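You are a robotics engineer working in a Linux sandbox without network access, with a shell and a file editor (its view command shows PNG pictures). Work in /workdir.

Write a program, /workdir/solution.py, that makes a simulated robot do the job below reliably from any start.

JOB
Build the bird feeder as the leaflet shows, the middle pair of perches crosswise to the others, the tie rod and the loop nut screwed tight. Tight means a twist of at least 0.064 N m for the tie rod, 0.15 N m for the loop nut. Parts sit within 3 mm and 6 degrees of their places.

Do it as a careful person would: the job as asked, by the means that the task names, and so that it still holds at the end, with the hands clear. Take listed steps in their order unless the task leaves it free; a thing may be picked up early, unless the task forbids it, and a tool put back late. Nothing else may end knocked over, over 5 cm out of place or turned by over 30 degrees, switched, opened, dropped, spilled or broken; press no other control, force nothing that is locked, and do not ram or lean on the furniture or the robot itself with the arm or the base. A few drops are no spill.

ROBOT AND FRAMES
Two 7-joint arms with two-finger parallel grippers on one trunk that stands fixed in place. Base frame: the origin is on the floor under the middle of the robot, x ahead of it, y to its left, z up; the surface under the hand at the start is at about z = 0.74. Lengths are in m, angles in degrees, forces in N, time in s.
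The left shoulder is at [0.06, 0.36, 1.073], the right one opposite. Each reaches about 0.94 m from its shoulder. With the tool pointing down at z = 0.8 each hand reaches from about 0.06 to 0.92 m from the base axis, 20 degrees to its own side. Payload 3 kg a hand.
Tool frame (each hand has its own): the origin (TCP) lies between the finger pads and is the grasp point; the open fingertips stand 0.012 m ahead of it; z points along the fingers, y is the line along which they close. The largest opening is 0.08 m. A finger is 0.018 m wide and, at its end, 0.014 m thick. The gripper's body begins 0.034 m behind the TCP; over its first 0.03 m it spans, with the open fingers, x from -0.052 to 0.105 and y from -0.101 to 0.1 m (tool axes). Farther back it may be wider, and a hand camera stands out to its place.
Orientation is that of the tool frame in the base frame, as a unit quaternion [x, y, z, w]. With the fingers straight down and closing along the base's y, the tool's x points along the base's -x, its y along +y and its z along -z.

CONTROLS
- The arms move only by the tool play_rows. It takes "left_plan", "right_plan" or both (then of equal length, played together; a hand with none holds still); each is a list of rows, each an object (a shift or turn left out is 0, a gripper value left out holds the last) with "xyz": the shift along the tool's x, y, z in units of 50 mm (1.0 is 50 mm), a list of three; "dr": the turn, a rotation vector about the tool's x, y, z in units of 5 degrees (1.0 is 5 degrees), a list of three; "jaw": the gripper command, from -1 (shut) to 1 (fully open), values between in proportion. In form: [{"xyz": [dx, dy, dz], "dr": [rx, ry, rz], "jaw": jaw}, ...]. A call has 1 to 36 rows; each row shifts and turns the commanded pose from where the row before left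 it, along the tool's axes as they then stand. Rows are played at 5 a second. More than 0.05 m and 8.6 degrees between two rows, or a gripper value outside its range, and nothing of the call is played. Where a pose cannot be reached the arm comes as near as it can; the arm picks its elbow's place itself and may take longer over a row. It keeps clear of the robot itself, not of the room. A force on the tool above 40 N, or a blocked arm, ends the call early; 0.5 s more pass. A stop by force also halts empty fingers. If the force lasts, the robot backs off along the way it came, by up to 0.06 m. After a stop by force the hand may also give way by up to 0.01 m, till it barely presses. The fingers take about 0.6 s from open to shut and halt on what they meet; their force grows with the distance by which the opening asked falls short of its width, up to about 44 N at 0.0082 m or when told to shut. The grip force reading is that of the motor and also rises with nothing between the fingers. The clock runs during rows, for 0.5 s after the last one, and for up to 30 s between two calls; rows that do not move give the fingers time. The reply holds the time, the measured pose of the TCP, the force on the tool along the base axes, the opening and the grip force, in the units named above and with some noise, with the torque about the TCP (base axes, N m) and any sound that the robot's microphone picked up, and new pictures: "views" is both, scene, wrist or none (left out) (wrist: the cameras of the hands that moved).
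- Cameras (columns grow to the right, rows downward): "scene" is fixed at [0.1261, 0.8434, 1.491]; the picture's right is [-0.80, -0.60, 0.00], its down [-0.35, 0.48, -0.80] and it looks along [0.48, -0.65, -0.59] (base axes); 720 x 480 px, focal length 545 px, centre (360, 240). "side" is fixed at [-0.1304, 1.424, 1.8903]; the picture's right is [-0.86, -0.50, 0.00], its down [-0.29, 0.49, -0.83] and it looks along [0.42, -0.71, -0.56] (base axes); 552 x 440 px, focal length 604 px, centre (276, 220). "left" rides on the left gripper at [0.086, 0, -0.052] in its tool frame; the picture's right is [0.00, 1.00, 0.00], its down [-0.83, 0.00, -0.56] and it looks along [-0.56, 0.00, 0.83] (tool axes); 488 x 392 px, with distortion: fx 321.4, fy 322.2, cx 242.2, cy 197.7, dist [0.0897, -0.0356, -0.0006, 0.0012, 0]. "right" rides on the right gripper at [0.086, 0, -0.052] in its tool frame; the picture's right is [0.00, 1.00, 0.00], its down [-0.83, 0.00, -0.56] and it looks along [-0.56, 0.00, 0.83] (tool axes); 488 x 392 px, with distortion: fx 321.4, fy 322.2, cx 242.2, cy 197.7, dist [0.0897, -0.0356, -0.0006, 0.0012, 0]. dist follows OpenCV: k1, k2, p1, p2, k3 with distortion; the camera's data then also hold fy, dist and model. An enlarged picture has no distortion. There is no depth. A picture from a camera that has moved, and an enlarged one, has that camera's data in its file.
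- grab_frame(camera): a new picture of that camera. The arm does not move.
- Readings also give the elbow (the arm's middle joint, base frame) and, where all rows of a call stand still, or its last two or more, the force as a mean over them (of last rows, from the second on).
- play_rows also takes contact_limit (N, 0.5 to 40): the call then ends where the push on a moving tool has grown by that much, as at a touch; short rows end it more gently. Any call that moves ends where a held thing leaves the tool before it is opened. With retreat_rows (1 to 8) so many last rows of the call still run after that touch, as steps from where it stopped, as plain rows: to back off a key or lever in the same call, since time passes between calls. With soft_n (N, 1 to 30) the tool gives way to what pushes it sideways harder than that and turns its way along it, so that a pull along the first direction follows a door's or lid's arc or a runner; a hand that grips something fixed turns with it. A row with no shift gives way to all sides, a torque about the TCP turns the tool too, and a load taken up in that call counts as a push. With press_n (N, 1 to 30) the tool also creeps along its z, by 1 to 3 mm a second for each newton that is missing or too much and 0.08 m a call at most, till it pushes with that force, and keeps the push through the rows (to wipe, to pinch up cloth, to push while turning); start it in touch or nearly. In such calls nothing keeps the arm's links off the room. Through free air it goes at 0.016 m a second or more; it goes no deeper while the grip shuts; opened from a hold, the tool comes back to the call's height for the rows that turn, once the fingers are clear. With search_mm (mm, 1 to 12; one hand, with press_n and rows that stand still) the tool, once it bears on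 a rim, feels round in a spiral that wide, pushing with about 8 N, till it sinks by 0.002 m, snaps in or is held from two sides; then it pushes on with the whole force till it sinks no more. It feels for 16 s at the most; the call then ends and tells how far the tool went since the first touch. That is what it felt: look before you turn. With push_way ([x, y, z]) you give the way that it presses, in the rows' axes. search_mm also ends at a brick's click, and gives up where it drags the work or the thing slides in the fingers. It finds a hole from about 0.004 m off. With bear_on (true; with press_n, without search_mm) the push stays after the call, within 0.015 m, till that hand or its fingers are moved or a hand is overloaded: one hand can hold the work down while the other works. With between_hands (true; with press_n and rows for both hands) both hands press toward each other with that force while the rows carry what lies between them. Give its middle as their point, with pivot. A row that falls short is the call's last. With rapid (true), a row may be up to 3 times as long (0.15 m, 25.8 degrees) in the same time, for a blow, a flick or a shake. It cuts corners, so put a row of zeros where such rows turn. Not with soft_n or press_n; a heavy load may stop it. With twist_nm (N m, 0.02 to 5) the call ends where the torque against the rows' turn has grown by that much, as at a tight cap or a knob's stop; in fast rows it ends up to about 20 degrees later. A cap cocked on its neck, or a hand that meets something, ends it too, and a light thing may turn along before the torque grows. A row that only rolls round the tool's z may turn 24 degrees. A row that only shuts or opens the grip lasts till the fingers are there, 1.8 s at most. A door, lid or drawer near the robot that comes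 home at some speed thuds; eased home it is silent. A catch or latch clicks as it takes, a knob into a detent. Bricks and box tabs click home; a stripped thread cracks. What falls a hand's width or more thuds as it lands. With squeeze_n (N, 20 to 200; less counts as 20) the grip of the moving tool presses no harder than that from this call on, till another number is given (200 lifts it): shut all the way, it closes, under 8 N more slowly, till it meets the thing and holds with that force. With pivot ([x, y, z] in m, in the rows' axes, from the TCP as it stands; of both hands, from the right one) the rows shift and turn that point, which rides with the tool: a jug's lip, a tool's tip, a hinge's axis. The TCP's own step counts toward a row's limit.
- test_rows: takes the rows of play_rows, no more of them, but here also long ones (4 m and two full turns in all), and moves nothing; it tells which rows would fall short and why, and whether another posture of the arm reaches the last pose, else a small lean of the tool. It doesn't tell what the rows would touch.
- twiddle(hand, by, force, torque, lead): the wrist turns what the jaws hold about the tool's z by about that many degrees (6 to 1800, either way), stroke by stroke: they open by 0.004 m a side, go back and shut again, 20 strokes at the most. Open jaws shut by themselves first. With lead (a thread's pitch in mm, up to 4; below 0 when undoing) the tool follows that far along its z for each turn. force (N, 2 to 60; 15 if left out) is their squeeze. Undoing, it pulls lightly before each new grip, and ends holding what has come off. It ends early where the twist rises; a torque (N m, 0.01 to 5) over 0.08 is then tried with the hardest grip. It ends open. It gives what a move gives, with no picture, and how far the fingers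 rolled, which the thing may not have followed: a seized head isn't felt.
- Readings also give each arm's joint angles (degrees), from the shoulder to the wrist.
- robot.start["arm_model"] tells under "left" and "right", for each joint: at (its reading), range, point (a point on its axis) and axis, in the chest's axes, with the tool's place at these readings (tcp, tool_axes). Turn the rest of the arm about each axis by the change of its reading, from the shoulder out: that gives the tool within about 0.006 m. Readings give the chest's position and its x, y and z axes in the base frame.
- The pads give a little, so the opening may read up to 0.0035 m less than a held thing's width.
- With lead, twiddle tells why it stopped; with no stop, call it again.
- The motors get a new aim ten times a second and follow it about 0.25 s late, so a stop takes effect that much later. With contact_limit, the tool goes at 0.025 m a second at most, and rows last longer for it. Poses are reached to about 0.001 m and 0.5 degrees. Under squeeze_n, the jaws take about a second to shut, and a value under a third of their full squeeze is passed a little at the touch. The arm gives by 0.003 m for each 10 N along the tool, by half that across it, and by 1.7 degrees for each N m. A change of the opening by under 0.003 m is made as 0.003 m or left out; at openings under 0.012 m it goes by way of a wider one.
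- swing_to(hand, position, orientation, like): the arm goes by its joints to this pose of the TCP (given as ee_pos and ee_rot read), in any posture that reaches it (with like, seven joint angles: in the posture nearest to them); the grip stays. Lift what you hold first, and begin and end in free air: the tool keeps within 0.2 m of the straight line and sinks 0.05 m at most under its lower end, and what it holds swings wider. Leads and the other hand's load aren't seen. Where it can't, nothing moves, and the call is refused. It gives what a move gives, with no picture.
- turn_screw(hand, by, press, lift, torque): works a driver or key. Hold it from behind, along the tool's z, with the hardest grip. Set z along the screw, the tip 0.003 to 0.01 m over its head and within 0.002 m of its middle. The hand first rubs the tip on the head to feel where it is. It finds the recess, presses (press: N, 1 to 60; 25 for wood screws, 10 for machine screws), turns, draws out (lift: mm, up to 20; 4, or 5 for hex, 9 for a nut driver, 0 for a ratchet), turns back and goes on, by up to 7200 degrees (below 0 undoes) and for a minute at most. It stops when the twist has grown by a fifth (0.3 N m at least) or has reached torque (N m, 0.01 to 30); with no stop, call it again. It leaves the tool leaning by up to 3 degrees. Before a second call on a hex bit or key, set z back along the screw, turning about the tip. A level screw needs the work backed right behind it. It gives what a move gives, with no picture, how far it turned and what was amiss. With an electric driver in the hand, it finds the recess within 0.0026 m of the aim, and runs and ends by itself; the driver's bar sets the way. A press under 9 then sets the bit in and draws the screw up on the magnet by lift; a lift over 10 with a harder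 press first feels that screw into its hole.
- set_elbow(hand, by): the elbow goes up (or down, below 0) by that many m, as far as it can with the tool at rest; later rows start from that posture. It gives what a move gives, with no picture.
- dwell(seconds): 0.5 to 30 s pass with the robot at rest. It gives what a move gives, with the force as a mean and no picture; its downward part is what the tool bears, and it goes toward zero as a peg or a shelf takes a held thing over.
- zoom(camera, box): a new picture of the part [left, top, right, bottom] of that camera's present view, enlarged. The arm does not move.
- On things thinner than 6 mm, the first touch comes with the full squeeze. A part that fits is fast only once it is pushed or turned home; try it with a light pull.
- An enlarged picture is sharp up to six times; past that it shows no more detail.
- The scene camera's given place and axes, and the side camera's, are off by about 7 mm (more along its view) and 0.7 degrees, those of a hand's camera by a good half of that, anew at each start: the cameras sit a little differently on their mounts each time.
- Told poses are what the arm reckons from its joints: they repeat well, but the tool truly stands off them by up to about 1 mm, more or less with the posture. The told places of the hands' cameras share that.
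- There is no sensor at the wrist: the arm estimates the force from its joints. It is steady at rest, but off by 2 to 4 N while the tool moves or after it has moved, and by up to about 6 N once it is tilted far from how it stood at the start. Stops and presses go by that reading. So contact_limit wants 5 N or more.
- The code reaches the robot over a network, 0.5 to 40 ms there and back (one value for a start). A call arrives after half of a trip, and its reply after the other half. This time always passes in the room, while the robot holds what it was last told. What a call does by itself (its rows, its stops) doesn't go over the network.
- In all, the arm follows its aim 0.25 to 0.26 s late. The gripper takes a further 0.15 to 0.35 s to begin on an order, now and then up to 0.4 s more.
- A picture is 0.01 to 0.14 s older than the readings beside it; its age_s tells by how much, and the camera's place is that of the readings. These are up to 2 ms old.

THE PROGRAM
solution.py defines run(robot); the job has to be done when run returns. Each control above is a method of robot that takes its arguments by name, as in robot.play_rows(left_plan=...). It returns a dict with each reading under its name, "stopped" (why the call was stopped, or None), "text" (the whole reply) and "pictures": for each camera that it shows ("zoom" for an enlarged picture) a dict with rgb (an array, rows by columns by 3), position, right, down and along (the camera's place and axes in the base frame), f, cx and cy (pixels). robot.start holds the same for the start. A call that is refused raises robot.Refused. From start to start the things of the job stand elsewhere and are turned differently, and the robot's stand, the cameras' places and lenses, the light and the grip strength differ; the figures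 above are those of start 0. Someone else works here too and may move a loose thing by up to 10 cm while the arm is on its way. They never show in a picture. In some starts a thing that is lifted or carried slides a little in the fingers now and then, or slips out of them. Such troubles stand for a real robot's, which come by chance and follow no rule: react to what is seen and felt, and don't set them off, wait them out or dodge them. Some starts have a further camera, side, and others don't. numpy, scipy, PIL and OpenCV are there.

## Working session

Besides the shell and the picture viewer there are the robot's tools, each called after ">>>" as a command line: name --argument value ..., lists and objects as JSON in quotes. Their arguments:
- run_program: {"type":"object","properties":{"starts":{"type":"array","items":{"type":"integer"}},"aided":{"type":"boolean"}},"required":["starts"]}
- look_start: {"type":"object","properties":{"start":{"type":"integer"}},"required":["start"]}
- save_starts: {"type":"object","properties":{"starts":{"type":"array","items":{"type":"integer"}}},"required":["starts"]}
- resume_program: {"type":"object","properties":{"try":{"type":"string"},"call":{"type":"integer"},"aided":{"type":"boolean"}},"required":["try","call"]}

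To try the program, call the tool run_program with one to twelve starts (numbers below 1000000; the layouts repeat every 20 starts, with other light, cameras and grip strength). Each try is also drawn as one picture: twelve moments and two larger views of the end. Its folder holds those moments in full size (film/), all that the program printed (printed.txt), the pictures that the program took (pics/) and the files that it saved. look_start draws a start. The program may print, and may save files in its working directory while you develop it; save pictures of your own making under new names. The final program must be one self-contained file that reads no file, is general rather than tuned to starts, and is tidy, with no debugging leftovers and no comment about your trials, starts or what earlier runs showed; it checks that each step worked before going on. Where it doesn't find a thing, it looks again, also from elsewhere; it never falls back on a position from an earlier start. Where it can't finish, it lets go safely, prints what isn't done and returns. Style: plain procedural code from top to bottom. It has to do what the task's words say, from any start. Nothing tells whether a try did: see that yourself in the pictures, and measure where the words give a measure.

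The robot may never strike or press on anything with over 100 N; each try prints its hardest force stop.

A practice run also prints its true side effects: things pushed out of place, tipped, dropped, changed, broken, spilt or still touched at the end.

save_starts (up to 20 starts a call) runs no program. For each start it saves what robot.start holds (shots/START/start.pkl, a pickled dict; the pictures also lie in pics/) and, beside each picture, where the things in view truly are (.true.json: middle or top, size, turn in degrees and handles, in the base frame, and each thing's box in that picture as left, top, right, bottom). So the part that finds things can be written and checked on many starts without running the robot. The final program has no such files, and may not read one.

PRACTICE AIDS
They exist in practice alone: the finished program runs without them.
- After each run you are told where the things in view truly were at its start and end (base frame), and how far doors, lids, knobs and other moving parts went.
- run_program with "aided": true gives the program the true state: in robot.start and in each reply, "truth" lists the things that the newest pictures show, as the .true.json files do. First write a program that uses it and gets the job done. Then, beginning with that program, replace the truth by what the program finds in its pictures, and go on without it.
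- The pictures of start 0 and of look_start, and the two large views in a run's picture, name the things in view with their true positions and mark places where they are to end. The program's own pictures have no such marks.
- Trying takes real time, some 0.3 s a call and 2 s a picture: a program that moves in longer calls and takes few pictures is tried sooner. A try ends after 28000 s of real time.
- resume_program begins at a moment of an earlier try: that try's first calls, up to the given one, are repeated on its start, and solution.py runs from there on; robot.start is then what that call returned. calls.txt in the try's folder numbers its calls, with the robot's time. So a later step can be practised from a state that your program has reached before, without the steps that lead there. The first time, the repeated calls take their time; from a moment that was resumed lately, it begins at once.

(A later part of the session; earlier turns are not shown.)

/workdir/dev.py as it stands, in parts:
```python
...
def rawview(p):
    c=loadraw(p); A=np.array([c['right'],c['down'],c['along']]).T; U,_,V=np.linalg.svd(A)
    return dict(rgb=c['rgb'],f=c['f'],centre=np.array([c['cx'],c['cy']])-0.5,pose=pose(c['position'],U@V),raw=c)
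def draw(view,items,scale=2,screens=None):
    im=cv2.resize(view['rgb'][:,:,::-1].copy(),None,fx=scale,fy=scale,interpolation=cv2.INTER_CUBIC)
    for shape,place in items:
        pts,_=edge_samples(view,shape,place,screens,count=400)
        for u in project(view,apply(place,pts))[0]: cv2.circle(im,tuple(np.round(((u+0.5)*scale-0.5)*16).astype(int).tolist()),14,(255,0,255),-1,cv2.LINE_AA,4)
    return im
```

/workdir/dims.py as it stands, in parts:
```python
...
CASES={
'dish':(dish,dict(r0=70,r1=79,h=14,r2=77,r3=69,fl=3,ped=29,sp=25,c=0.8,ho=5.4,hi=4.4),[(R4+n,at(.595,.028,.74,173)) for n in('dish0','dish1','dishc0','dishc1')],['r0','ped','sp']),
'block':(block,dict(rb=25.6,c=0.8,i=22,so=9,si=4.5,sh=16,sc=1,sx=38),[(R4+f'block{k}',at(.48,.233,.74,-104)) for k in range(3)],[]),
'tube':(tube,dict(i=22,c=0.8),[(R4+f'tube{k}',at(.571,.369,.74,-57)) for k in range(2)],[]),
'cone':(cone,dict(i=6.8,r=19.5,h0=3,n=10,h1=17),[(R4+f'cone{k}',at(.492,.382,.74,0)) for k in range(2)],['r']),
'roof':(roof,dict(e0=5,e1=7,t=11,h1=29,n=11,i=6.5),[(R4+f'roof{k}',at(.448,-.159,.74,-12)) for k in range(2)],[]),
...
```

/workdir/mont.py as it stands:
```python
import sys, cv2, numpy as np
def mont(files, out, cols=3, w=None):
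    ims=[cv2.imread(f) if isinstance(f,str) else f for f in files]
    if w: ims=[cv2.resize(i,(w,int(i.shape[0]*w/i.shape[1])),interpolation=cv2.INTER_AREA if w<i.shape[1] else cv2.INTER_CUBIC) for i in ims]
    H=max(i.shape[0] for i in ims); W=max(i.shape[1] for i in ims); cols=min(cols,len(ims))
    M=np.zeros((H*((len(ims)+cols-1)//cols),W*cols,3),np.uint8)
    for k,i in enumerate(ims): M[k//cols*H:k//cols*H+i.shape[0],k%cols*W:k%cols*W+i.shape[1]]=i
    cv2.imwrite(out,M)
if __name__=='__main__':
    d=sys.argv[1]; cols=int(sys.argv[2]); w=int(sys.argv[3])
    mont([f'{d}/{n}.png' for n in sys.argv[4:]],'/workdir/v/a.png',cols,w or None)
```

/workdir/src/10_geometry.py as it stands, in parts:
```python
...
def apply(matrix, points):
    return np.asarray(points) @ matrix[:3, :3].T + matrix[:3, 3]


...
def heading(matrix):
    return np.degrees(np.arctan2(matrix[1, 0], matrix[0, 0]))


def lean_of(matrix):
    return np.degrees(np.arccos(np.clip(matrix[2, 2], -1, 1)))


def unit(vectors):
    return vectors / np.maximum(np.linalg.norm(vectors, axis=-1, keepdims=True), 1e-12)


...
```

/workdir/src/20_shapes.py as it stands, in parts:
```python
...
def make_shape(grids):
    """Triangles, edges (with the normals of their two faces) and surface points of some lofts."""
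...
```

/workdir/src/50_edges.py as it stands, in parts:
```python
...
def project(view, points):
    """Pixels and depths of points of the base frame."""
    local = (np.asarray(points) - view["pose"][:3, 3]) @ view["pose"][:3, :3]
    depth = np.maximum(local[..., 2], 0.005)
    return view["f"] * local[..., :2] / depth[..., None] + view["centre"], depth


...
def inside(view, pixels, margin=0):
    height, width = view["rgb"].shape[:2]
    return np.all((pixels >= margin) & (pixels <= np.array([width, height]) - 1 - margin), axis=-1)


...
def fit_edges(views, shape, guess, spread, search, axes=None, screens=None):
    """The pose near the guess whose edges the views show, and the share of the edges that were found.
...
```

```bash
cd /workdir && cat src/*.py dev.py dims.py
```

```text
"""Builds the bird feeder: finds the parts with the hand cameras, plans each grasp, fits and checks each part."""
import heapq

import cv2
import numpy as np
from scipy.spatial.transform import Rotation

MM = 0.001
UP = np.array([0.0, 0.0, 1.0])
HANDS = ("left", "right")
STATE = {}


# ---------------------------------------------------------------- poses (4 x 4 matrices)

def pose(position=(0, 0, 0), rotation=None):
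    matrix = np.eye(4)
    matrix[:3, 3] = position
    if rotation is not None:
        matrix[:3, :3] = rotation
    return matrix


def turn(axis, degrees):
    return pose(rotation=Rotation.from_euler(axis, degrees, degrees=True).as_matrix())


def shift(x=0.0, y=0.0, z=0.0):
    return pose((x, y, z))


def inverse(matrix):
    return pose(-matrix[:3, :3].T @ matrix[:3, 3], matrix[:3, :3].T)


def apply(matrix, points):
    return np.asarray(points) @ matrix[:3, :3].T + matrix[:3, 3]


def twist(vector):
    """The pose given by a shift and a rotation vector."""
    return pose(vector[:3], Rotation.from_rotvec(vector[3:]).as_matrix())


def rotation_vector(rotation):
    return Rotation.from_matrix(rotation).as_rotvec()


def difference(a, b):
    """Distance and angle (degrees) between two poses."""
    return (np.linalg.norm(a[:3, 3] - b[:3, 3]),
            np.degrees(np.linalg.norm(rotation_vector(a[:3, :3].T @ b[:3, :3]))))


def between(a, b, share):
    rotation = a[:3, :3] @ Rotation.from_rotvec(share * rotation_vector(a[:3, :3].T @ b[:3, :3])).as_matrix()
    return pose(a[:3, 3] + share * (b[:3, 3] - a[:3, 3]), rotation)


def heading(matrix):
    return np.degrees(np.arctan2(matrix[1, 0], matrix[0, 0]))


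def lean_of(matrix):
    return np.degrees(np.arccos(np.clip(matrix[2, 2], -1, 1)))


def unit(vectors):
    return vectors / np.maximum(np.linalg.norm(vectors, axis=-1, keepdims=True), 1e-12)


def tool(yaw, tilt=0.0):
    """A tool that points down, leaning back by tilt from the way yaw, with its camera on the low side."""
    return turn("z", yaw) @ turn("y", 180 - tilt)


# ---------------------------------------------------------------- shapes (sizes in mm)

def loft(sides, profile, place=None, stretch=1.0):
    """A grid of corners: the profile (half width, height) swept round z, square for 4 sides."""
    angles = (np.arange(sides + 1) + 0.5) * 2 * np.pi / sides
    scale = np.sqrt(2) if sides == 4 else 1.0
    grid = np.array([[(r * scale * np.cos(a) * stretch, r * scale * np.sin(a), z) for a in angles]
                     for r, z in profile]) * MM
    return grid if place is None else apply(place, grid)


def box(x, y, z):
    half = (y[1] - y[0]) / 2
    return loft(4, [(0, z[0]), (half, z[0]), (half, z[1]), (0, z[1])],
                shift(np.mean(x) * MM, np.mean(y) * MM), (x[1] - x[0]) / 2 / half)


def make_shape(grids):
    """Triangles, edges (with the normals of their two faces) and surface points of some lofts."""
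    triangles, ends, normals, cloud = [], [], [], []
    for grid in grids:
        a, b, c, d = grid[:-1, :-1], grid[:-1, 1:], grid[1:, 1:], grid[1:, :-1]
        face = unit(np.cross(c - a, d - b))
        triangles += [np.stack(corners, -2).reshape(-1, 3, 3) for corners in ((a, b, c), (a, c, d))]
        rings = slice(None) if np.allclose(grid[0], grid[-1]) else slice(1, None)
        ends += [np.stack([a, d], -2).reshape(-1, 2, 3), np.stack([a, b], -2)[rings].reshape(-1, 2, 3)]
        normals += [np.stack([face, np.roll(face, 1, 1)], -2).reshape(-1, 2, 3),
                    np.stack([face, np.roll(face, 1, 0)], -2)[rings].reshape(-1, 2, 3)]
        for p, q, r, s in zip(*(corner.reshape(-1, 3) for corner in (a, b, c, d))):
            u = np.linspace(0, 1, 2 + int(max(np.linalg.norm(q - p), np.linalg.norm(r - s)) / 0.004))[:, None, None]
            v = np.linspace(0, 1, 2 + int(np.linalg.norm(s - p) / 0.004))[None, :, None]
            cloud.append(((p + u * (q - p)) * (1 - v) + (s + u * (r - s)) * v).reshape(-1, 3))
    triangles, ends, normals, cloud = map(np.concatenate, (triangles, ends, normals, cloud))
    area = np.linalg.norm(np.cross(triangles[:, 1] - triangles[:, 0], triangles[:, 2] - triangles[:, 0]), axis=1)
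    corners = np.concatenate([grid.reshape(-1, 3) for grid in grids])
    middle = (corners.min(0) + corners.max(0)) / 2
    cloud = cloud[np.unique(np.round(cloud / 0.004), axis=0, return_index=True)[1]]
    return {"triangles": triangles[area > 1e-10], "ends": ends, "normals": normals, "corners": corners,
            "crease": np.sum(normals[:, 0] * normals[:, 1], 1) < 0.85, "cloud": cloud, "middle": middle,
            "radius": np.linalg.norm(corners - middle, axis=1).max()}


# ---------------------------------------------------------------- fitting shapes to the edges in a picture

def project(view, points):
    """Pixels and depths of points of the base frame."""
    local = (np.asarray(points) - view["pose"][:3, 3]) @ view["pose"][:3, :3]
    depth = np.maximum(local[..., 2], 0.005)
    return view["f"] * local[..., :2] / depth[..., None] + view["centre"], depth


def point_at(view, pixel, height):
    """Where the ray through a pixel meets a level plane."""
    ray = view["pose"][:3, :3] @ np.append((np.asarray(pixel) - view["centre"]) / view["f"], 1.0)
    return view["pose"][:3, 3] + ray * (height - view["pose"][2, 3]) / min(ray[2], -0.05)


def inside(view, pixels, margin=0):
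    height, width = view["rgb"].shape[:2]
    return np.all((pixels >= margin) & (pixels <= np.array([width, height]) - 1 - margin), axis=-1)


def hidden(view, points, triangles):
    """Which points lie behind one of the triangles."""
    pixels, depth = project(view, points)
    corner, corner_depth = project(view, triangles)
    side, other = corner[:, 1] - corner[:, 0], corner[:, 2] - corner[:, 0]
    area = side[:, 0] * other[:, 1] - side[:, 1] * other[:, 0]
    keep = ((area < -1e-6) & np.all(corner.max(1) >= pixels.min(0), 1) & np.all(corner.min(1) <= pixels.max(0), 1)
            & (corner_depth.min(1) > 0.005))
    corner, near, side, other, area = corner[keep], 1 / corner_depth[keep], side[keep], other[keep], area[keep]
    x, y = pixels[:, :1] - corner[:, 0, 0], pixels[:, 1:] - corner[:, 0, 1]
    u, v = (x * other[:, 1] - y * other[:, 0]) / area, (y * side[:, 0] - x * side[:, 1]) / area
    nearness = near[:, 0] + u * (near[:, 1] - near[:, 0]) + v * (near[:, 2] - near[:, 0])
    return np.any((u >= 0) & (v >= 0) & (u + v <= 1) & (nearness * (depth[:, None] - 0.0008) > 1), axis=1)


def edge_samples(view, shape, place, screens=None, count=350):
    """Points along the edges of a shape that the view shows, and the edges' directions, in the shape's frame."""
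    eye = apply(inverse(place), view["pose"][:3, 3])
    facing = np.sum(shape["normals"] * unit(eye - shape["ends"].mean(1))[:, None], 2)
    outline = facing[:, 0] * facing[:, 1] < 0
    ends = shape["ends"][outline | (shape["crease"] & (facing.min(1) > 0.1))]
    length = np.cumsum(np.linalg.norm(ends[:, 1] - ends[:, 0], axis=1))
    along = (np.arange(2 * count) + 0.5) / (2 * count) * length[-1]
    index = np.searchsorted(length, along)
    direction = unit(ends[index, 1] - ends[index, 0])
    points = ends[index, 1] - direction * (length[index] - along)[:, None]
    keep = inside(view, project(view, apply(place, points))[0], 3)
    if keep.any():
        triangles = apply(place, shape["triangles"])
        if screens is not None:
            triangles = np.concatenate([triangles, screens])
        keep[keep] = ~hidden(view, apply(place, points[keep]), triangles)
    return points[keep], direction[keep]


def edge_normals(view, place, points, directions):
    pixels = project(view, apply(place, points))[0]
    along = unit(project(view, apply(place, points + directions * 1e-4))[0] - pixels)
    return pixels, along[:, ::-1] * [1, -1]


def edge_strength(view, pixels, normals):
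    """How clearly (0 to 1) the picture has an edge with these normals at these pixels."""
    if "slopes" not in view:
        image = cv2.GaussianBlur(np.sqrt(view["rgb"].astype(np.float32) + 10) * 22, (0, 0), 1.0)
        slopes = [cv2.Sobel(image, cv2.CV_32F, *order, ksize=3) / 8 for order in ((1, 0), (0, 1))]
        view["slopes"] = slopes
        view["grain"] = max(0.25, float(np.median(np.linalg.norm(slopes[0], axis=2))))
    x, y = pixels[..., 0].astype(np.float32), pixels[..., 1].astype(np.float32)
    dx, dy = (cv2.remap(slope, x, y, cv2.INTER_LINEAR) for slope in view["slopes"])
    nx, ny = normals[:, 0, None, None], normals[:, 1, None, None]
    across = np.linalg.norm(dx * nx + dy * ny, axis=-1) - 0.7 * np.linalg.norm(dx * ny - dy * nx, axis=-1)
    across = np.maximum(across - view["grain"], 0)
    return across / (across + 3 * view["grain"] + 1.5)


def match_edges(view, pixels, normals, reach):
    """For each point the offset along its normal to the likeliest edge within reach, and that edge's strength."""
    steps = np.arange(-int(2 * reach) - 4, int(2 * reach) + 5) * 0.5
    strength = edge_strength(view, pixels[:, None] + normals[:, None] * steps[:, None], normals)
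    before, here, after = strength[:, :-2], strength[:, 1:-1], strength[:, 2:]
    merit = here * ((here > before) & (here >= after)) * np.exp(-(steps[1:-1] / reach) ** 2)
    best = (np.arange(len(pixels)), merit.argmax(1))
    fine = 0.25 * (after[best] - before[best]) / np.maximum(2 * here[best] - before[best] - after[best], 1e-6)
    return steps[1:-1][best[1]] + np.clip(fine, -0.25, 0.25), here[best] * (merit[best] > 0)


def best_slide(view, pixels, normals, reach):
    """The shift in the picture, within reach, that lays the points best on edges."""
    pitch = max(1.5, reach / 14)
    steps = np.arange(-round(reach / pitch), round(reach / pitch) + 1) * pitch
    slides = np.stack(np.meshgrid(steps, steps), -1).reshape(-1, 2)
    every = slice(None, None, 1 + len(pixels) // 160)
    score = edge_strength(view, pixels[every, None] + slides, normals[every]).mean(0)
    return slides[np.argmax(score * (1 - 0.15 * np.sum(slides ** 2, 1) / reach ** 2))]


def edge_equations(view, place, points, directions, reach, slide=None):
    """Weighted equations for a shift and a turn (base axes, about the place's origin) that lay edges on edges."""
    pixels, normals = edge_normals(view, place, points, directions)
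    if slide is None:
        offset, strength = match_edges(view, pixels, normals, reach)
        weight = strength / (1 + (offset / (0.4 * reach)) ** 2)
    else:
        offset, weight = normals @ slide, np.ones(len(points))
    world = apply(place, points)
    local = (world - view["pose"][:3, 3]) @ view["pose"][:3, :3]
    slope = np.column_stack([normals, -np.sum(normals * local[:, :2], 1) / local[:, 2]]) * view["f"] / local[:, 2:]
    slope = slope @ view["pose"][:3, :3].T
    scale = np.sqrt(weight * 40 / max(len(points), 150)) / max(0.3 * reach, 0.5)
    return np.hstack([slope, np.cross(world - place[:3, 3], slope)]) * scale[:, None], offset * scale


def fit_edges(views, shape, guess, spread, search, axes=None, screens=None):
    """The pose near the guess whose edges the views show, and the share of the edges that were found.

    spread: how far the guess may be off along (m) and about (degrees) the base's axes, or the given ones.
    search: how far (m) from the guess the edges are looked for.
    """
    basis = np.kron(np.eye(2), np.eye(3) if axes is None else axes) * np.r_[spread[:3], np.radians(spread[3:])]
    amounts, place, found = np.zeros(6), guess, 0.0
    for stage in (None, 5.0, 3.5, 2.5, 1.8):
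        samples = [(view, *edge_samples(view, shape, place, screens)) for view in views]
        samples = [sample for sample in samples if len(sample[1]) >= 12]
        if not samples:
            return guess, 0.0
        for _ in range(3 if stage else 1):
            equations = []
            for view, points, directions in samples:
                slide = None
                if stage is None:
                    reach = search * view["f"] / project(view, apply(place, points))[1].mean()
                    slide = best_slide(view, *edge_normals(view, place, points, directions), max(reach, 2.0))
                equations.append(edge_equations(view, place, points, directions, stage or 4.0, slide))
            matrix, offsets = np.vstack([e[0] for e in equations]) @ basis, np.concatenate([e[1] for e in equations])
            amounts = amounts + np.linalg.solve(matrix.T @ matrix + np.eye(6), matrix.T @ offsets - amounts)
            change = basis @ amounts
            place = pose(guess[:3, 3] + change[:3], twist(change)[:3, :3] @ guess[:3, :3])
    matches = [match_edges(view, *edge_normals(view, place, points, directions), 1.5)
               for view, points, directions in samples]
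    found = np.mean(np.concatenate([(np.abs(offset) < 1.2) & (strength > 0.2) for offset, strength in matches]))
    return place, float(found)


import pickle, glob, sys, os, time, json
for f in sorted(glob.glob('/workdir/src/*.py')): exec(compile(open(f).read(),f,'exec'))
from mont import mont
np.set_printoptions(precision=4,suppress=True,linewidth=160)
def loadraw(p): return pickle.load(open(p+'.pkl','rb'))
def rawview(p):
    c=loadraw(p); A=np.array([c['right'],c['down'],c['along']]).T; U,_,V=np.linalg.svd(A)
    return dict(rgb=c['rgb'],f=c['f'],centre=np.array([c['cx'],c['cy']])-0.5,pose=pose(c['position'],U@V),raw=c)
def draw(view,items,scale=2,screens=None):
    im=cv2.resize(view['rgb'][:,:,::-1].copy(),None,fx=scale,fy=scale,interpolation=cv2.INTER_CUBIC)
    for shape,place in items:
        pts,_=edge_samples(view,shape,place,screens,count=400)
        for u in project(view,apply(place,pts))[0]: cv2.circle(im,tuple(np.round(((u+0.5)*scale-0.5)*16).astype(int).tolist()),14,(255,0,255),-1,cv2.LINE_AA,4)
    return im
from dev import *
def dish(p): return [loft(48,[(0,0),(p['r0'],0),(p['r1'],p['h']),(p['r2'],p['h']),(p['r3'],p['fl']),(30,p['fl'])]),
   loft(4,[(p['ped'],p['fl']),(p['ped'],15),(p['sp'],15),(p['sp'],20-p['c']),(p['sp']-p['c'],20),(p['ho'],20),(p['hi'],19),(p['hi'],10),(0,10)])]
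def ring(o,i,h,c): return [(i,0),(o,0),(o,h),(i+c,h),(i,h-c),(i,0)]
def block(p): return [loft(4,[(p['rb']+p['c'],0),(29,0),(29,38),(p['rb']+p['c'],38),(p['rb'],38-p['c']),(p['rb'],33),(p['i'],33),(p['i'],5),(p['rb'],5),(p['rb'],p['c']),(p['rb']+p['c'],0)])]+[loft(4,ring(p['so'],p['si'],p['sh'],p['sc']),shift(s*p['sx']*MM)) for s in(1,-1)]
def tube(p): return [loft(4,[(p['i'],0),(25-p['c'],0),(25,p['c']),(25,50-p['c']),(25-p['c'],50),(p['i'],50),(p['i'],0)])]
def cone(p): return [loft(32,[(p['i'],0),(p['r'],0),(p['r'],p['h0']),(p['n'],p['h1']),(p['n'],28),(p['i'],28),(p['i'],0)])]
def roof(p): return [loft(4,[(0,p['e0']),(55,p['e0']),(55,p['e1']),(p['t'],p['h1']),(0,p['h1'])]),loft(24,[(p['n'],p['h1']),(p['n'],40),(p['i'],40),(p['i'],p['h1'])])]
def perch(p): return [loft(4,[(0,-p['pl']),(p['pw'],-p['pl']),(p['pw'],0),(p['hw'],0),(p['hw'],p['hh']),(0,p['hh'])]),loft(16,[(p['br'],p['hw']),(p['br'],p['k0']-0.8),(p['kr'],p['k0']),(p['kr'],p['L']-1.2),(p['kr']-1.2,p['L']),(0,p['L'])],shift(z=p['bz']*MM)@turn('y',90))]
def nut(p):
    a=np.linspace(0,2*np.pi,11)
    return [loft(24,[(0,12),(p['i'],12),(p['i'],0),(p['r'],0),(p['r'],p['h']),(p['t'],p['h1']),(0,p['h1'])]),loft(24,list(zip(p['R']+p['w']*np.cos(a),p['w']*np.sin(a))),shift(z=p['z']*MM)@turn('x',90))]
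def at(x,y,z,yaw): return shift(x,y,z)@turn('z',yaw)
R4='runs/004_start0/'
CASES={
'dish':(dish,dict(r0=70,r1=79,h=14,r2=77,r3=69,fl=3,ped=29,sp=25,c=0.8,ho=5.4,hi=4.4),[(R4+n,at(.595,.028,.74,173)) for n in('dish0','dish1','dishc0','dishc1')],['r0','ped','sp']),
'block':(block,dict(rb=25.6,c=0.8,i=22,so=9,si=4.5,sh=16,sc=1,sx=38),[(R4+f'block{k}',at(.48,.233,.74,-104)) for k in range(3)],[]),
'tube':(tube,dict(i=22,c=0.8),[(R4+f'tube{k}',at(.571,.369,.74,-57)) for k in range(2)],[]),
'cone':(cone,dict(i=6.8,r=19.5,h0=3,n=10,h1=17),[(R4+f'cone{k}',at(.492,.382,.74,0)) for k in range(2)],['r']),
'roof':(roof,dict(e0=5,e1=7,t=11,h1=29,n=11,i=6.5),[(R4+f'roof{k}',at(.448,-.159,.74,-12)) for k in range(2)],[]),
'perch':(perch,dict(pl=11,pw=4,hw=6.5,hh=10,br=4,k0=47,kr=4.8,L=52.5,bz=5),[(R4+f'rack{k}',at(.655,-.1703,.762,179)@turn('y',2)) for k in range(2)]+[('runs/013_start0/pover',at(.558,.0325,.784,174))],['L']),
'nut':(nut,dict(i=4.5,r=11,h=17,t=8,h1=20,R=12.5,w=2.8,z=32),[(f'runs/005_start0/nut{k}',at(.416,-.383,.755,-9)@turn('y',105)@turn('z',90)) for k in range(3)],['r']),
}
if __name__=='__main__':
  ims=[]
  for name in sys.argv[1:]:
    fn,p,vs,fixed=CASES[name]; views=[rawview(v) for v,_ in vs]; sh=make_shape(fn(p))
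    pl=[fit_edges([v],sh,g,[.006,.006,.006]+([1,1,2] if name not in('nut','perch') else [3,3,3]),0.008)[0] for v,(_,g) in zip(views,vs)]
    def score(p,pl):
        sh=make_shape(fn(p)); s=0
        for v,g in zip(views,pl):
            pts,d=edge_samples(v,sh,g,count=700); o,st=match_edges(v,*edge_normals(v,g,pts,d),3); s+=np.mean(st*np.exp(-(o/1.2)**2))
        return s
    for step in (1.0,0.6,0.3,0.15):
        for k in p:
            if k in fixed: continue
            c=[p[k]+step*j for j in(0,-1,1,-2,2) if p[k]+step*j>0.05]; p[k]=c[int(np.argmax([score({**p,k:x},pl) for x in c]))]
        sh=make_shape(fn(p)); r=[fit_edges([v],sh,g,[.004,.004,.004,1,1,1],0.0005) for v,g in zip(views,pl)]; pl=[x[0] for x in r]
    print(name,{k:round(v,1) for k,v in p.items()},[(x[0][:3,3].round(4).tolist(),round(float(lean_of(x[0])),1),round(x[1],2)) for x in r])
    ims+=[draw(v,[(sh,g)]) for v,g in zip(views,pl)]
  mont(ims,'v/a.png',3,560)
```

```bash
cd /workdir && cat lib0.py kin0.py mont.py t1.py solution.py | head -400; nproc; free -g
```

```text
import numpy as np, cv2, pickle
from scipy.spatial.transform import Rotation as Rot
S = {}
def rv(v): return Rot.from_rotvec(v).as_matrix()
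def rz(a): return rv([0,0,np.radians(a)])
def ry(a): return rv([0,np.radians(a),0])
def rx(a): return rv([np.radians(a),0,0])
DOWN = np.diag([-1.,1,-1])
def tool(yaw, tilt=0): return rz(yaw) @ ry(-tilt) @ DOWN
def note(r):
    if 'left_ee_pos' in r: S['r'] = r
    if 'truth' in r: S['truth'] = r['truth']
    return r
def pose(h):
    r = S['r']; return np.array(r[h+'_ee_pos']), Rot.from_quat(r[h+'_ee_rot']).as_matrix()
def rows_to(p0, R0, p1, R1, step=0.045, turn=8.0):
    w = Rot.from_matrix(R0.T @ R1).as_rotvec()
    n = max(1, int(np.ceil(max(np.linalg.norm(p1-p0)/step, np.degrees(np.linalg.norm(w))/turn))))
    out = []
    for i in range(n):
        R = R0 @ rv(w*i/n)
        out.append({'xyz': (R.T @ (p1-p0)/n/0.05).tolist(), 'dr': (np.degrees(w)/n/5).tolist()})
    return out
def move(h, p, R=None, jaw=None, step=0.045, turn=8.0, **kw):
    p0, R0 = pose(h); p = np.array(p, float)
    if R is None: R = R0
    rows = rows_to(p0, R0, p, R, step, turn)
    if jaw is not None: rows[0]['jaw'] = jaw
    for i in range(0, len(rows), 36):
        r = note(S['robot'].play_rows(**{h+'_plan': rows[i:i+36]}, **kw))
        if r['stopped']: break
    q, Q = pose(h)
    print('move', h, np.round(p,4), 'err', np.round((q-p)*1000,1), round(np.degrees(Rot.from_matrix(Q.T@R).magnitude()),2), 'F', r[h+'_ft_force'], 'gap', r[h+'_finger_gap'], 't', r['time_s'], r['stopped'])
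    return r
def swing(h, p, R, like=None):
    kw = {} if like is None else {'like': list(like)}
    r = note(S['robot'].swing_to(hand=h, position=list(map(float,p)), orientation=Rot.from_matrix(R).as_quat().tolist(), **kw))
    print('swing', h, np.round(p,3), r[h+'_joint angles'], r['time_s'], r['stopped'])
    return r
def jaw(h, gap, **kw):
    r = note(S['robot'].play_rows(**{h+'_plan': [{'jaw': float(np.clip(gap/0.04-1,-1,1))}]}, **kw))
    print('jaw', h, gap, '->', r[h+'_finger_gap'], r[h+'_grasp_force'], r['stopped'])
    return r
def proj(c, P):
    d = np.array(P)-c['position']
    return np.array([c['cx']+c['f']*(d@c['right'])/(d@c['along']), c['cy']+c['f']*(d@c['down'])/(d@c['along'])])
CAMP = np.array([0.086,0,-0.052]); CAMR = np.array([[0,1,0],[-0.8285,0,-0.56],[-0.56,0,0.8285]]).T
def handcam(h):
    p,R = pose(h); A = R@CAMR
    return dict(position=p+R@CAMP, right=A[:,0], down=A[:,1], along=A[:,2], f=321.4, cx=242.2, cy=197.7)
def save(name, r, key):
    c = dict(r['pictures'][key]); c['read'] = {k:v for k,v in S['r'].items() if k not in('pictures','truth')}; c['truth']=r.get('truth')
    pickle.dump(c, open(name+'.pkl','wb')); cv2.imwrite(name+'.png', c['rgb'][:,:,::-1]); return c
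def snap(cam, name):
    return save(name, note(S['robot'].grab_frame(camera=cam)), cam)
def zoomat(cam, P, size, name):
    c = handcam(cam) if cam in ('left','right') else S['robot'].start['pictures'][cam]
    H,W = 392,488
    u = proj(c,P); hh = min(H/2-1, c['f']*size/2/((np.array(P)-c['position'])@c['along'])); hw = hh*W/H
    u = np.clip(u,[hw,hh],[W-hw,H-hh])
    return save(name, note(S['robot'].zoom(camera=cam, box=[float(x) for x in (u[0]-hw,u[1]-hh,u[0]+hw,u[1]+hh)])), 'zoom')
def lookat(h, P, yaw, tilt, dist, lift=True):
    R = tool(yaw, tilt); p = np.array(P) - R@CAMR[:,2]*dist - R@CAMP
    return move(h, p, R)
def begin(robot):
    S['robot'] = robot; note(robot.start)
def skew(a): return np.array([[0,-a[2],a[1]],[a[2],0,-a[0]],[-a[1],a[0],0]])
def setup_arms(start):
    for h in ('left','right'):
        m=start['arm_model'][h]; C=np.array(start['chest axes']).T; c=np.array(start['chest position'])
        ax=np.array(m['axis'])@C.T; ax/=np.linalg.norm(ax,axis=1)[:,None]
        S['arm',h]=dict(at=np.radians(m['at']),lim=np.radians(m['range']),ax=ax,pt=np.array(m['point'])@C.T+c,tcp=C@np.array(m['tcp'])+c,R=C@np.array(m['tool_axes']).T)
def fk(h,q):
    m=S['arm',h]; R=np.eye(3); t=np.zeros(3); ax=[]; pt=[]
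    for i in range(7):
        ax.append(R@m['ax'][i]); pt.append(R@m['pt'][i]+t)
        K=skew(m['ax'][i]); d=q[i]-m['at'][i]; Q=np.eye(3)+np.sin(d)*K+(1-np.cos(d))*K@K
        t=t+R@(m['pt'][i]-Q@m['pt'][i]); R=R@Q
    return R@m['tcp']+t,R@m['R'],np.array(ax),np.array(pt)
def ik(h,p,R,q,n=60):
    q=np.array(q,float); lim=S['arm',h]['lim']
    for _ in range(n):
        P,Q,ax,pt=fk(h,q); e=np.r_[p-P,0.3*Rot.from_matrix(R@Q.T).as_rotvec()]
        if np.abs(e).max()<1e-5: break
        J=np.vstack([np.cross(ax,P-pt).T,0.3*ax.T]); d=J.T@np.linalg.solve(J@J.T+1e-4*np.eye(6),e)
        q=np.clip(q+d*min(1,0.3/np.abs(d).max()),lim[:,0]+0.03,lim[:,1]-0.03)
    return q,np.abs(e).max()
def joints(h): return np.radians(S['r'][h+'_joint angles'])
def things(name): return [t for t in S['truth']['things' ] if t['name']==name] if isinstance(S['truth'],dict) else [t for t in S['truth'] if t['name']==name]
def extra(r): print('   ', [l for l in r['text'].split('\n') if not l.startswith(('left_','right_','chest','time_s'))], {h:(r.get(h+'_ft_force'),r.get(h+'_wrist_torque'),r.get(h+'_ee_pos')) for h in ('right',)})
import sys, cv2, numpy as np
def mont(files, out, cols=3, w=None):
    ims=[cv2.imread(f) if isinstance(f,str) else f for f in files]
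    if w: ims=[cv2.resize(i,(w,int(i.shape[0]*w/i.shape[1])),interpolation=cv2.INTER_AREA if w<i.shape[1] else cv2.INTER_CUBIC) for i in ims]
    H=max(i.shape[0] for i in ims); W=max(i.shape[1] for i in ims); cols=min(cols,len(ims))
    M=np.zeros((H*((len(ims)+cols-1)//cols),W*cols,3),np.uint8)
    for k,i in enumerate(ims): M[k//cols*H:k//cols*H+i.shape[0],k%cols*W:k%cols*W+i.shape[1]]=i
    cv2.imwrite(out,M)
if __name__=='__main__':
    d=sys.argv[1]; cols=int(sys.argv[2]); w=int(sys.argv[3])
    mont([f'{d}/{n}.png' for n in sys.argv[4:]],'/workdir/v/a.png',cols,w or None)
from meas import *
from mont import mont
def feats(rgb):
    im=cv2.GaussianBlur(rgb.astype(np.float32),(0,0),0.7)
    r,g,b=im[...,0],im[...,1],im[...,2]
    wood=(r>g+4)&(g>b+8)&(r-g<1.6*(g-b))
    G=g[wood][::7]; A=np.stack([np.ones_like(G),G/100,(G/100)**2],1)
    out=[]
    for d in (r-g,g-b):
        y=d[wood][::7]; w=np.ones_like(y); k=np.array([np.median(y),0,0])
        for _ in range(6):
            w=1/(1+((y-A@k)/4)**2)
            k=np.linalg.solve((A*w[:,None]).T@A+np.diag([0,1,1])*0.002*w.sum(),(A*w[:,None]).T@y)
        t=np.clip(g,*np.percentile(G,[1,99]))/100
        out.append(d-(k[0]+k[1]*t+k[2]*t*t)); print(k.round(1),end=' ')
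    print()
    return out
if __name__=='__main__':
  out=[]
  for s,n in [(2,'right0'),(11,'left1'),(6,'right1'),(18,'right1')]:
    c=load(f'runs/014_start{s}/sv_{n}'); a,b=feats(c['rgb'])
    f=lambda x,k: cv2.applyColorMap(np.clip(128+x*k,0,255).astype(np.uint8),cv2.COLORMAP_JET)
    out+=[c['rgb'][:,:,::-1],f(a,3),f(b,3)]
  mont(out,'v/a.png',3,420)
import numpy as np, cv2, pickle
from scipy.spatial.transform import Rotation as Rot
S = {}
def rv(v): return Rot.from_rotvec(v).as_matrix()
def rz(a): return rv([0,0,np.radians(a)])
def ry(a): return rv([0,np.radians(a),0])
def rx(a): return rv([np.radians(a),0,0])
DOWN = np.diag([-1.,1,-1])
def tool(yaw, tilt=0): return rz(yaw) @ ry(-tilt) @ DOWN
def note(r):
    if 'left_ee_pos' in r: S['r'] = r
    if 'truth' in r: S['truth'] = r['truth']
    return r
def pose(h):
    r = S['r']; return np.array(r[h+'_ee_pos']), Rot.from_quat(r[h+'_ee_rot']).as_matrix()
def rows_to(p0, R0, p1, R1, step=0.045, turn=8.0):
    w = Rot.from_matrix(R0.T @ R1).as_rotvec()
    n = max(1, int(np.ceil(max(np.linalg.norm(p1-p0)/step, np.degrees(np.linalg.norm(w))/turn))))
    out = []
    for i in range(n):
        R = R0 @ rv(w*i/n)
        out.append({'xyz': (R.T @ (p1-p0)/n/0.05).tolist(), 'dr': (np.degrees(w)/n/5).tolist()})
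    return out
def move(h, p, R=None, jaw=None, step=0.045, turn=8.0, **kw):
    p0, R0 = pose(h); p = np.array(p, float)
    if R is None: R = R0
    rows = rows_to(p0, R0, p, R, step, turn)
    if jaw is not None: rows[0]['jaw'] = jaw
    for i in range(0, len(rows), 36):
        r = note(S['robot'].play_rows(**{h+'_plan': rows[i:i+36]}, **kw))
        if r['stopped']: break
    q, Q = pose(h)
    print('move', h, np.round(p,4), 'err', np.round((q-p)*1000,1), round(np.degrees(Rot.from_matrix(Q.T@R).magnitude()),2), 'F', r[h+'_ft_force'], 'gap', r[h+'_finger_gap'], 't', r['time_s'], r['stopped'])
    return r
def swing(h, p, R, like=None):
    kw = {} if like is None else {'like': list(like)}
    r = note(S['robot'].swing_to(hand=h, position=list(map(float,p)), orientation=Rot.from_matrix(R).as_quat().tolist(), **kw))
    print('swing', h, np.round(p,3), r[h+'_joint angles'], r['time_s'], r['stopped'])
    return r
def jaw(h, gap, **kw):
    r = note(S['robot'].play_rows(**{h+'_plan': [{'jaw': float(np.clip(gap/0.04-1,-1,1))}]}, **kw))
    print('jaw', h, gap, '->', r[h+'_finger_gap'], r[h+'_grasp_force'], r['stopped'])
    return r
def proj(c, P):
    d = np.array(P)-c['position']
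    return np.array([c['cx']+c['f']*(d@c['right'])/(d@c['along']), c['cy']+c['f']*(d@c['down'])/(d@c['along'])])
CAMP = np.array([0.086,0,-0.052]); CAMR = np.array([[0,1,0],[-0.8285,0,-0.56],[-0.56,0,0.8285]]).T
def handcam(h):
    p,R = pose(h); A = R@CAMR
    return dict(position=p+R@CAMP, right=A[:,0], down=A[:,1], along=A[:,2], f=321.4, cx=242.2, cy=197.7)
def save(name, r, key):
    c = dict(r['pictures'][key]); c['read'] = {k:v for k,v in S['r'].items() if k not in('pictures','truth')}; c['truth']=r.get('truth')
    pickle.dump(c, open(name+'.pkl','wb')); cv2.imwrite(name+'.png', c['rgb'][:,:,::-1]); return c
def snap(cam, name):
    return save(name, note(S['robot'].grab_frame(camera=cam)), cam)
def zoomat(cam, P, size, name):
    c = handcam(cam) if cam in ('left','right') else S['robot'].start['pictures'][cam]
    H,W = 392,488
    u = proj(c,P); hh = min(H/2-1, c['f']*size/2/((np.array(P)-c['position'])@c['along'])); hw = hh*W/H
    u = np.clip(u,[hw,hh],[W-hw,H-hh])
    return save(name, note(S['robot'].zoom(camera=cam, box=[float(x) for x in (u[0]-hw,u[1]-hh,u[0]+hw,u[1]+hh)])), 'zoom')
def lookat(h, P, yaw, tilt, dist, lift=True):
    R = tool(yaw, tilt); p = np.array(P) - R@CAMR[:,2]*dist - R@CAMP
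    return move(h, p, R)
def begin(robot):
    S['robot'] = robot; note(robot.start)
def skew(a): return np.array([[0,-a[2],a[1]],[a[2],0,-a[0]],[-a[1],a[0],0]])
def setup_arms(start):
    for h in ('left','right'):
        m=start['arm_model'][h]; C=np.array(start['chest axes']).T; c=np.array(start['chest position'])
        ax=np.array(m['axis'])@C.T; ax/=np.linalg.norm(ax,axis=1)[:,None]
        S['arm',h]=dict(at=np.radians(m['at']),lim=np.radians(m['range']),ax=ax,pt=np.array(m['point'])@C.T+c,tcp=C@np.array(m['tcp'])+c,R=C@np.array(m['tool_axes']).T)
def fk(h,q):
    m=S['arm',h]; R=np.eye(3); t=np.zeros(3); ax=[]; pt=[]
    for i in range(7):
        ax.append(R@m['ax'][i]); pt.append(R@m['pt'][i]+t)
        K=skew(m['ax'][i]); d=q[i]-m['at'][i]; Q=np.eye(3)+np.sin(d)*K+(1-np.cos(d))*K@K
        t=t+R@(m['pt'][i]-Q@m['pt'][i]); R=R@Q
    return R@m['tcp']+t,R@m['R'],np.array(ax),np.array(pt)
def ik(h,p,R,q,n=60):
    q=np.array(q,float); lim=S['arm',h]['lim']
    for _ in range(n):
        P,Q,ax,pt=fk(h,q); e=np.r_[p-P,0.3*Rot.from_matrix(R@Q.T).as_rotvec()]
        if np.abs(e).max()<1e-5: break
        J=np.vstack([np.cross(ax,P-pt).T,0.3*ax.T]); d=J.T@np.linalg.solve(J@J.T+1e-4*np.eye(6),e)
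        q=np.clip(q+d*min(1,0.3/np.abs(d).max()),lim[:,0]+0.03,lim[:,1]-0.03)
    return q,np.abs(e).max()
def joints(h): return np.radians(S['r'][h+'_joint angles'])
def things(name): return [t for t in S['truth']['things' ] if t['name']==name] if isinstance(S['truth'],dict) else [t for t in S['truth'] if t['name']==name]
def extra(r): print('   ', [l for l in r['text'].split('\n') if not l.startswith(('left_','right_','chest','time_s'))], {h:(r.get(h+'_ft_force'),r.get(h+'_wrist_torque'),r.get(h+'_ee_pos')) for h in ('right',)})
def run(robot):
    import io,contextlib
    begin(robot); setup_arms(robot.start)
    with contextlib.redirect_stdout(io.StringIO()):
      for h,s,ys in (('left',1,(0.48,0.16)),('right',-1,(-0.46,-0.14))):
        q0=joints(h)
        for k,(x,y) in enumerate([(0.55,ys[1]),(0.30,ys[1]),(0.30,ys[0]),(0.55,ys[0])]):
            R=tool(0,-15); p=np.array([x,y,1.22])-R@CAMP
            q,e=ik(h,p,R,q0)
            swing(h,p,R,np.degrees(q)); snap(h,f'sv_{h}{k}')
2
               total        used        free      shared  buff/cache   available
Mem:               3           0           3           0           0           3
Swap:              0           0           0
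```

View /workdir/start0/pics/000_scene.png

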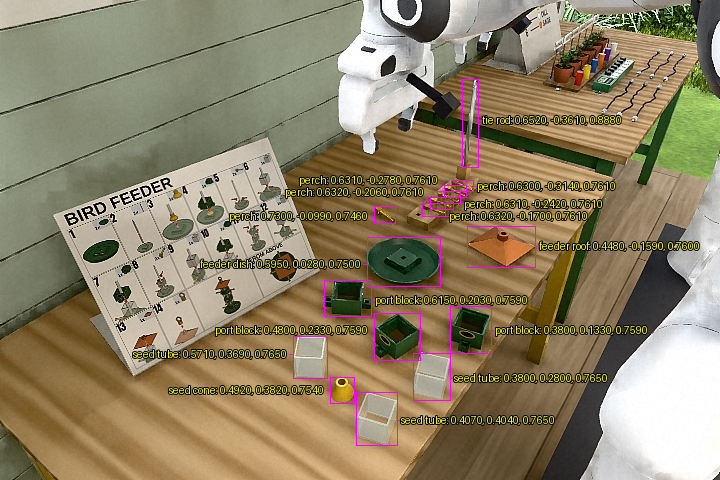

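```bash
cd /workdir && python3 mont.py runs/004_start0 4 400 dish0 dish1 dishc0 dishc1 block0 block1 block2 tube0 tube1 cone0 cone1 roof0 roof1 perch0 perch1 rack0; ls runs/004_start0 runs/005_start0 runs/013_start0; cat shots/0/pics/000_scene.true.json | head -c 1500
```

```text
runs/004_start0:
block0.pkl
block0.png
block1.pkl
block1.png
block2.pkl
block2.png
calls.txt
cone0.pkl
cone0.png
cone1.pkl
cone1.png
dish0.pkl
dish0.png
dish1.pkl
dish1.png
dishc0.pkl
dishc0.png
dishc1.pkl
dishc1.png
film
film.png
perch0.pkl
perch0.png
perch1.pkl
perch1.png
pics
printed.txt
rack0.pkl
rack0.png
rack1.pkl
rack1.png
rightall.pkl
rightall.png
rodtop.pkl
rodtop.png
roof0.pkl
roof0.png
roof1.pkl
roof1.png
solution.py
tube0.pkl
tube0.png
tube1.pkl
tube1.png

runs/005_start0:
calls.txt
film
film.png
fing_open.pkl
fing_open.png
fing_shut.pkl
fing_shut.png
hand0.pkl
hand0.png
hand0z.pkl
hand0z.png
hand0zz.pkl
hand0zz.png
hand1z.pkl
hand1z.png
hand1zz.pkl
hand1zz.png
hand2z.pkl
hand2z.png
hand3z.pkl
hand3z.png
nut0.pkl
nut0.png
nut1.pkl
nut1.png
nut2.pkl
nut2.png
pics
printed.txt
solution.py

runs/013_start0:
bunder.pkl
bunder.png
calls.txt
film
film.png
pheld0.pkl
pheld0.png
pheld1.pkl
pheld1.png
pics
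pover.pkl
pover.png
pover2.pkl
pover2.png
printed.txt
solution.py
stack.pkl
stack.png
{"time_s": 0.0, "things": [{"name": "feeder dish", "centre": [0.595, 0.028, 0.75], "size": [0.158, 0.154, 0.02], "yaw": 173.0, "tilt": 0, "foot_top_z": [0.74, 0.76], "box": [367, 237, 440, 286]}, {"name": "seed cone", "centre": [0.492, 0.382, 0.754], "size": [0.04, 0.038, 0.028], "yaw": 149.0, "tilt": 0, "foot_top_z": [0.74, 0.768], "box": [330, 377, 354, 403]}, {"name": "port block", "centre": [0.38, 0.133, 0.759], "size": [0.094, 0.058, 0.038], "yaw": -79.0, "tilt": 0, "foot_top_z": [0.74, 0.778], "box": [450, 306, 491, 353]}, {"name": "perch", "centre": [0.73, -0.099, 0.746], "size": [0.059, 0.014, 0.021], "yaw": 173.0, "tilt": 13, "foot_top_z": [0.729, 0.763], "box": [374, 206, 395, 223]}, {"name": "perch", "centre": [0.632, -0.17, 0.761], "size": [0.059, 0.014, 0.021], "yaw": 179.0, "tilt": 2, "foot_top_z": [0.75, 0.772], "box": [422, 203, 445, 216]}, {"name": "seed tube", "centre": [0.38, 0.28, 0.765], "size": [0.05, 0.05, 0.05], "yaw": 109.0, "tilt": 0, "foot_top_z": [0.74, 0.79], "box": [413, 353, 450, 400]}, {"name": "port block", "centre": [0.48, 0.233, 0.759], "size": [0.094, 0.058, 0.038], "yaw": -104.0, "tilt": 0, "foot_top_z": [0.74, 0.778], "box": [374, 313, 420, 360]}, {"name": "perch", "centre": [0.632, -0.206, 0.761], "size": [0.059, 0.014, 0.021], "yaw": 179.0, "tilt": 2, "foot_top_z": [0.75, 0.772], "box": [430, 197, 453, 209]}, {"name": "perch", "centre": [0.631, -0.242, 0.761], "size": [0.059, 0.014, 0.021], "yaw": 179.0, "tilt": 2, "foot_top_z": [0.75, 
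```

View /workdir/v/a.png

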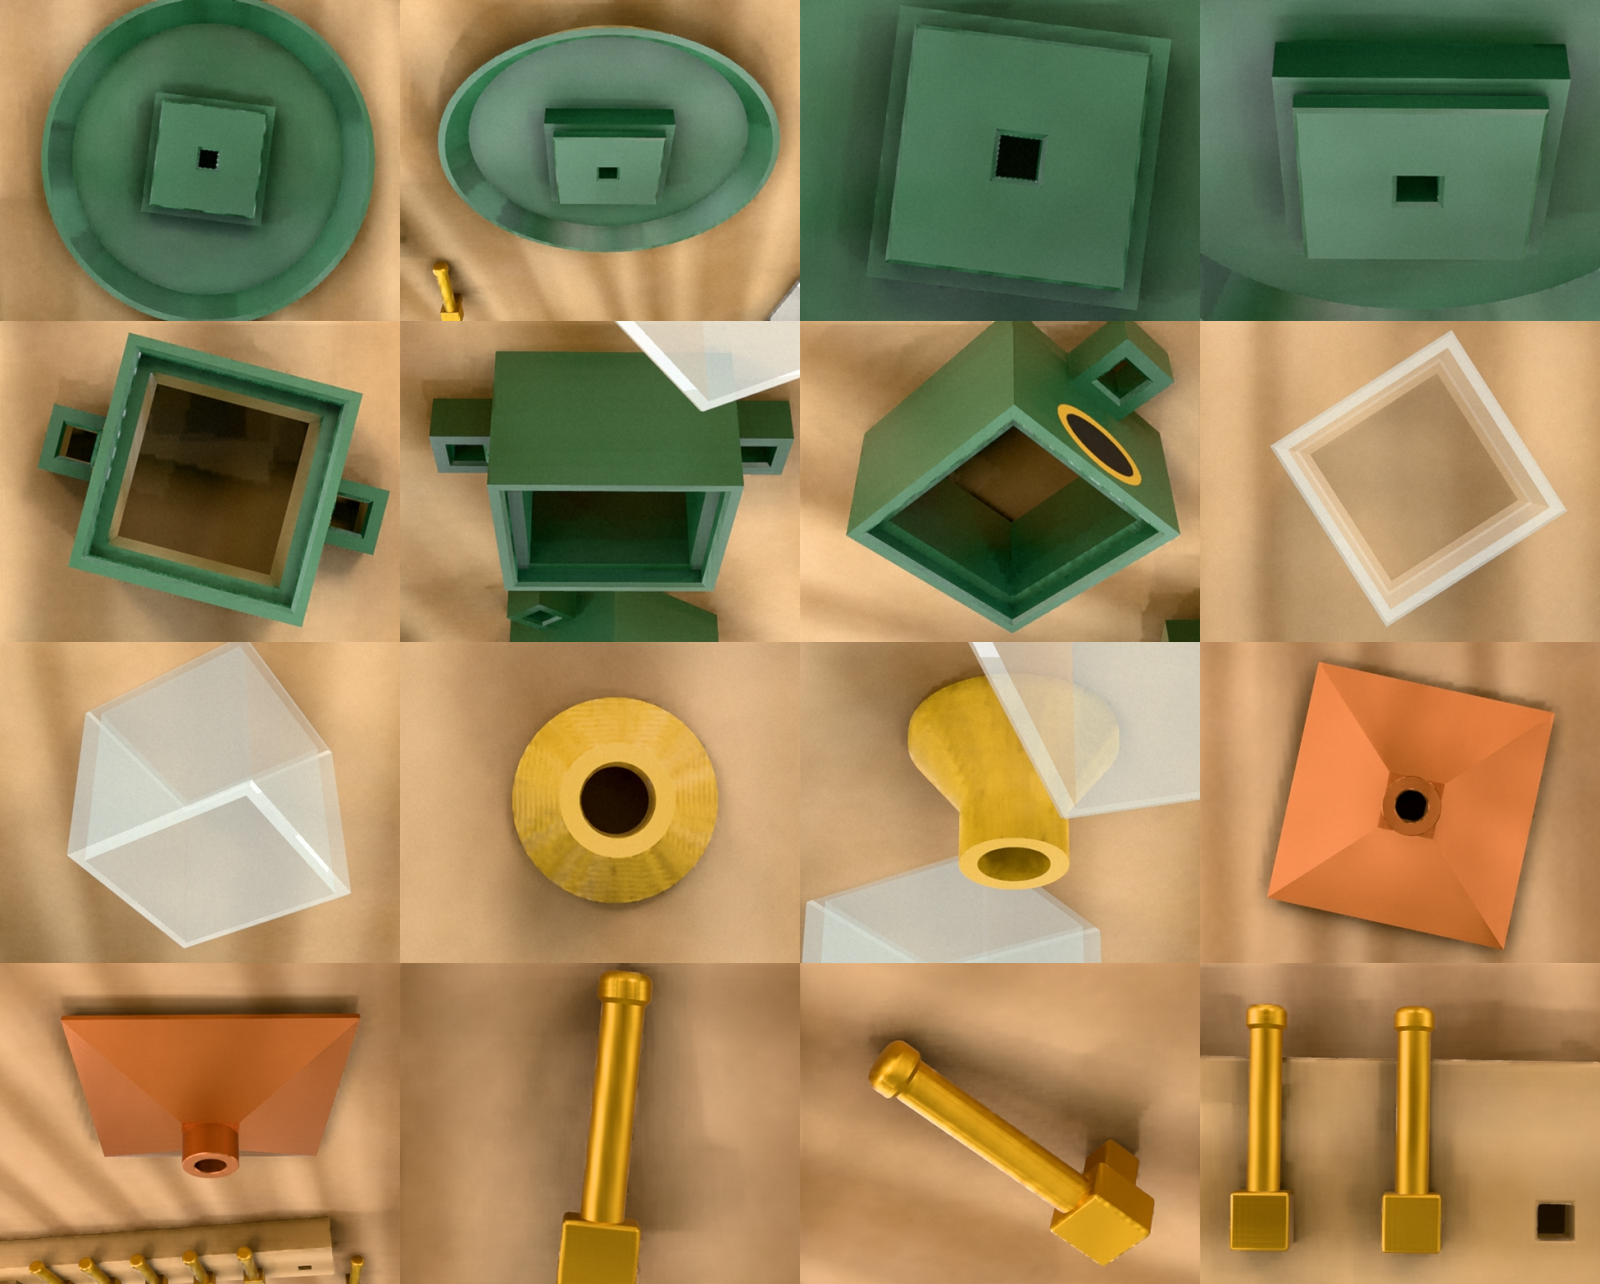

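```bash
cd /workdir && python3 - <<'E'
import re
s=open('src/50_edges.py').read()
old=s[s.index('    length = np.cumsum'):s.index('    keep = inside(view, project(view, apply(place, points))[0], 3)')]
new='''    seen = project(view, apply(place, ends))[0]
    length = np.minimum(np.linalg.norm(seen[:, 1] - seen[:, 0], axis=1), 600) + 1e-9
    total = np.cumsum(length)
    along = np.arange(0.5, min(2 * count, total[-1])) / min(2 * count, total[-1]) * total[-1]
    index = np.minimum(np.searchsorted(total, along), len(ends) - 1)
    direction = ends[index, 1] - ends[index, 0]
    points, direction = ends[index, 1] - direction * ((total[index] - along) / length[index])[:, None], unit(direction)
'''
s=s.replace(old,new); open('src/50_edges.py','w').write(s)
E
cat > ov.py <<'E'
from dims import *
# overlay with hand-set dims:  python3 ov.py name 'k=v,k=v' idx...
name=sys.argv[1]; fn,p,vs,fixed=CASES[name]; p={**p,**eval('dict('+sys.argv[2]+')')}; sh=make_shape(fn(p)); ims=[]
for k in map(int,sys.argv[3:]):
    v=rawview(vs[k][0]); g,f=fit_edges([v],sh,vs[k][1],[.006,.006,.006]+([1,1,2] if name not in('nut','perch') else [3,3,3]),0.008)
    print(g[:3,3],round(lean_of(g),1),round(heading(g),1),round(f,2), 'mm/px',round(1000*project(v,g[:3,3])[1]/v['f']/1.6,3)); ims.append(draw(v,[(sh,g)]))
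mont(ims,'v/a.png',2,780)
E
python3 ov.py block 'sh=12.5' 1 2
```

```text
[0.4794 0.2368 0.7403] 0.4 -104.8 0.81 mm/px 0.139
[0.4819 0.2354 0.7411] 0.3 -104.7 0.79 mm/px 0.142
```

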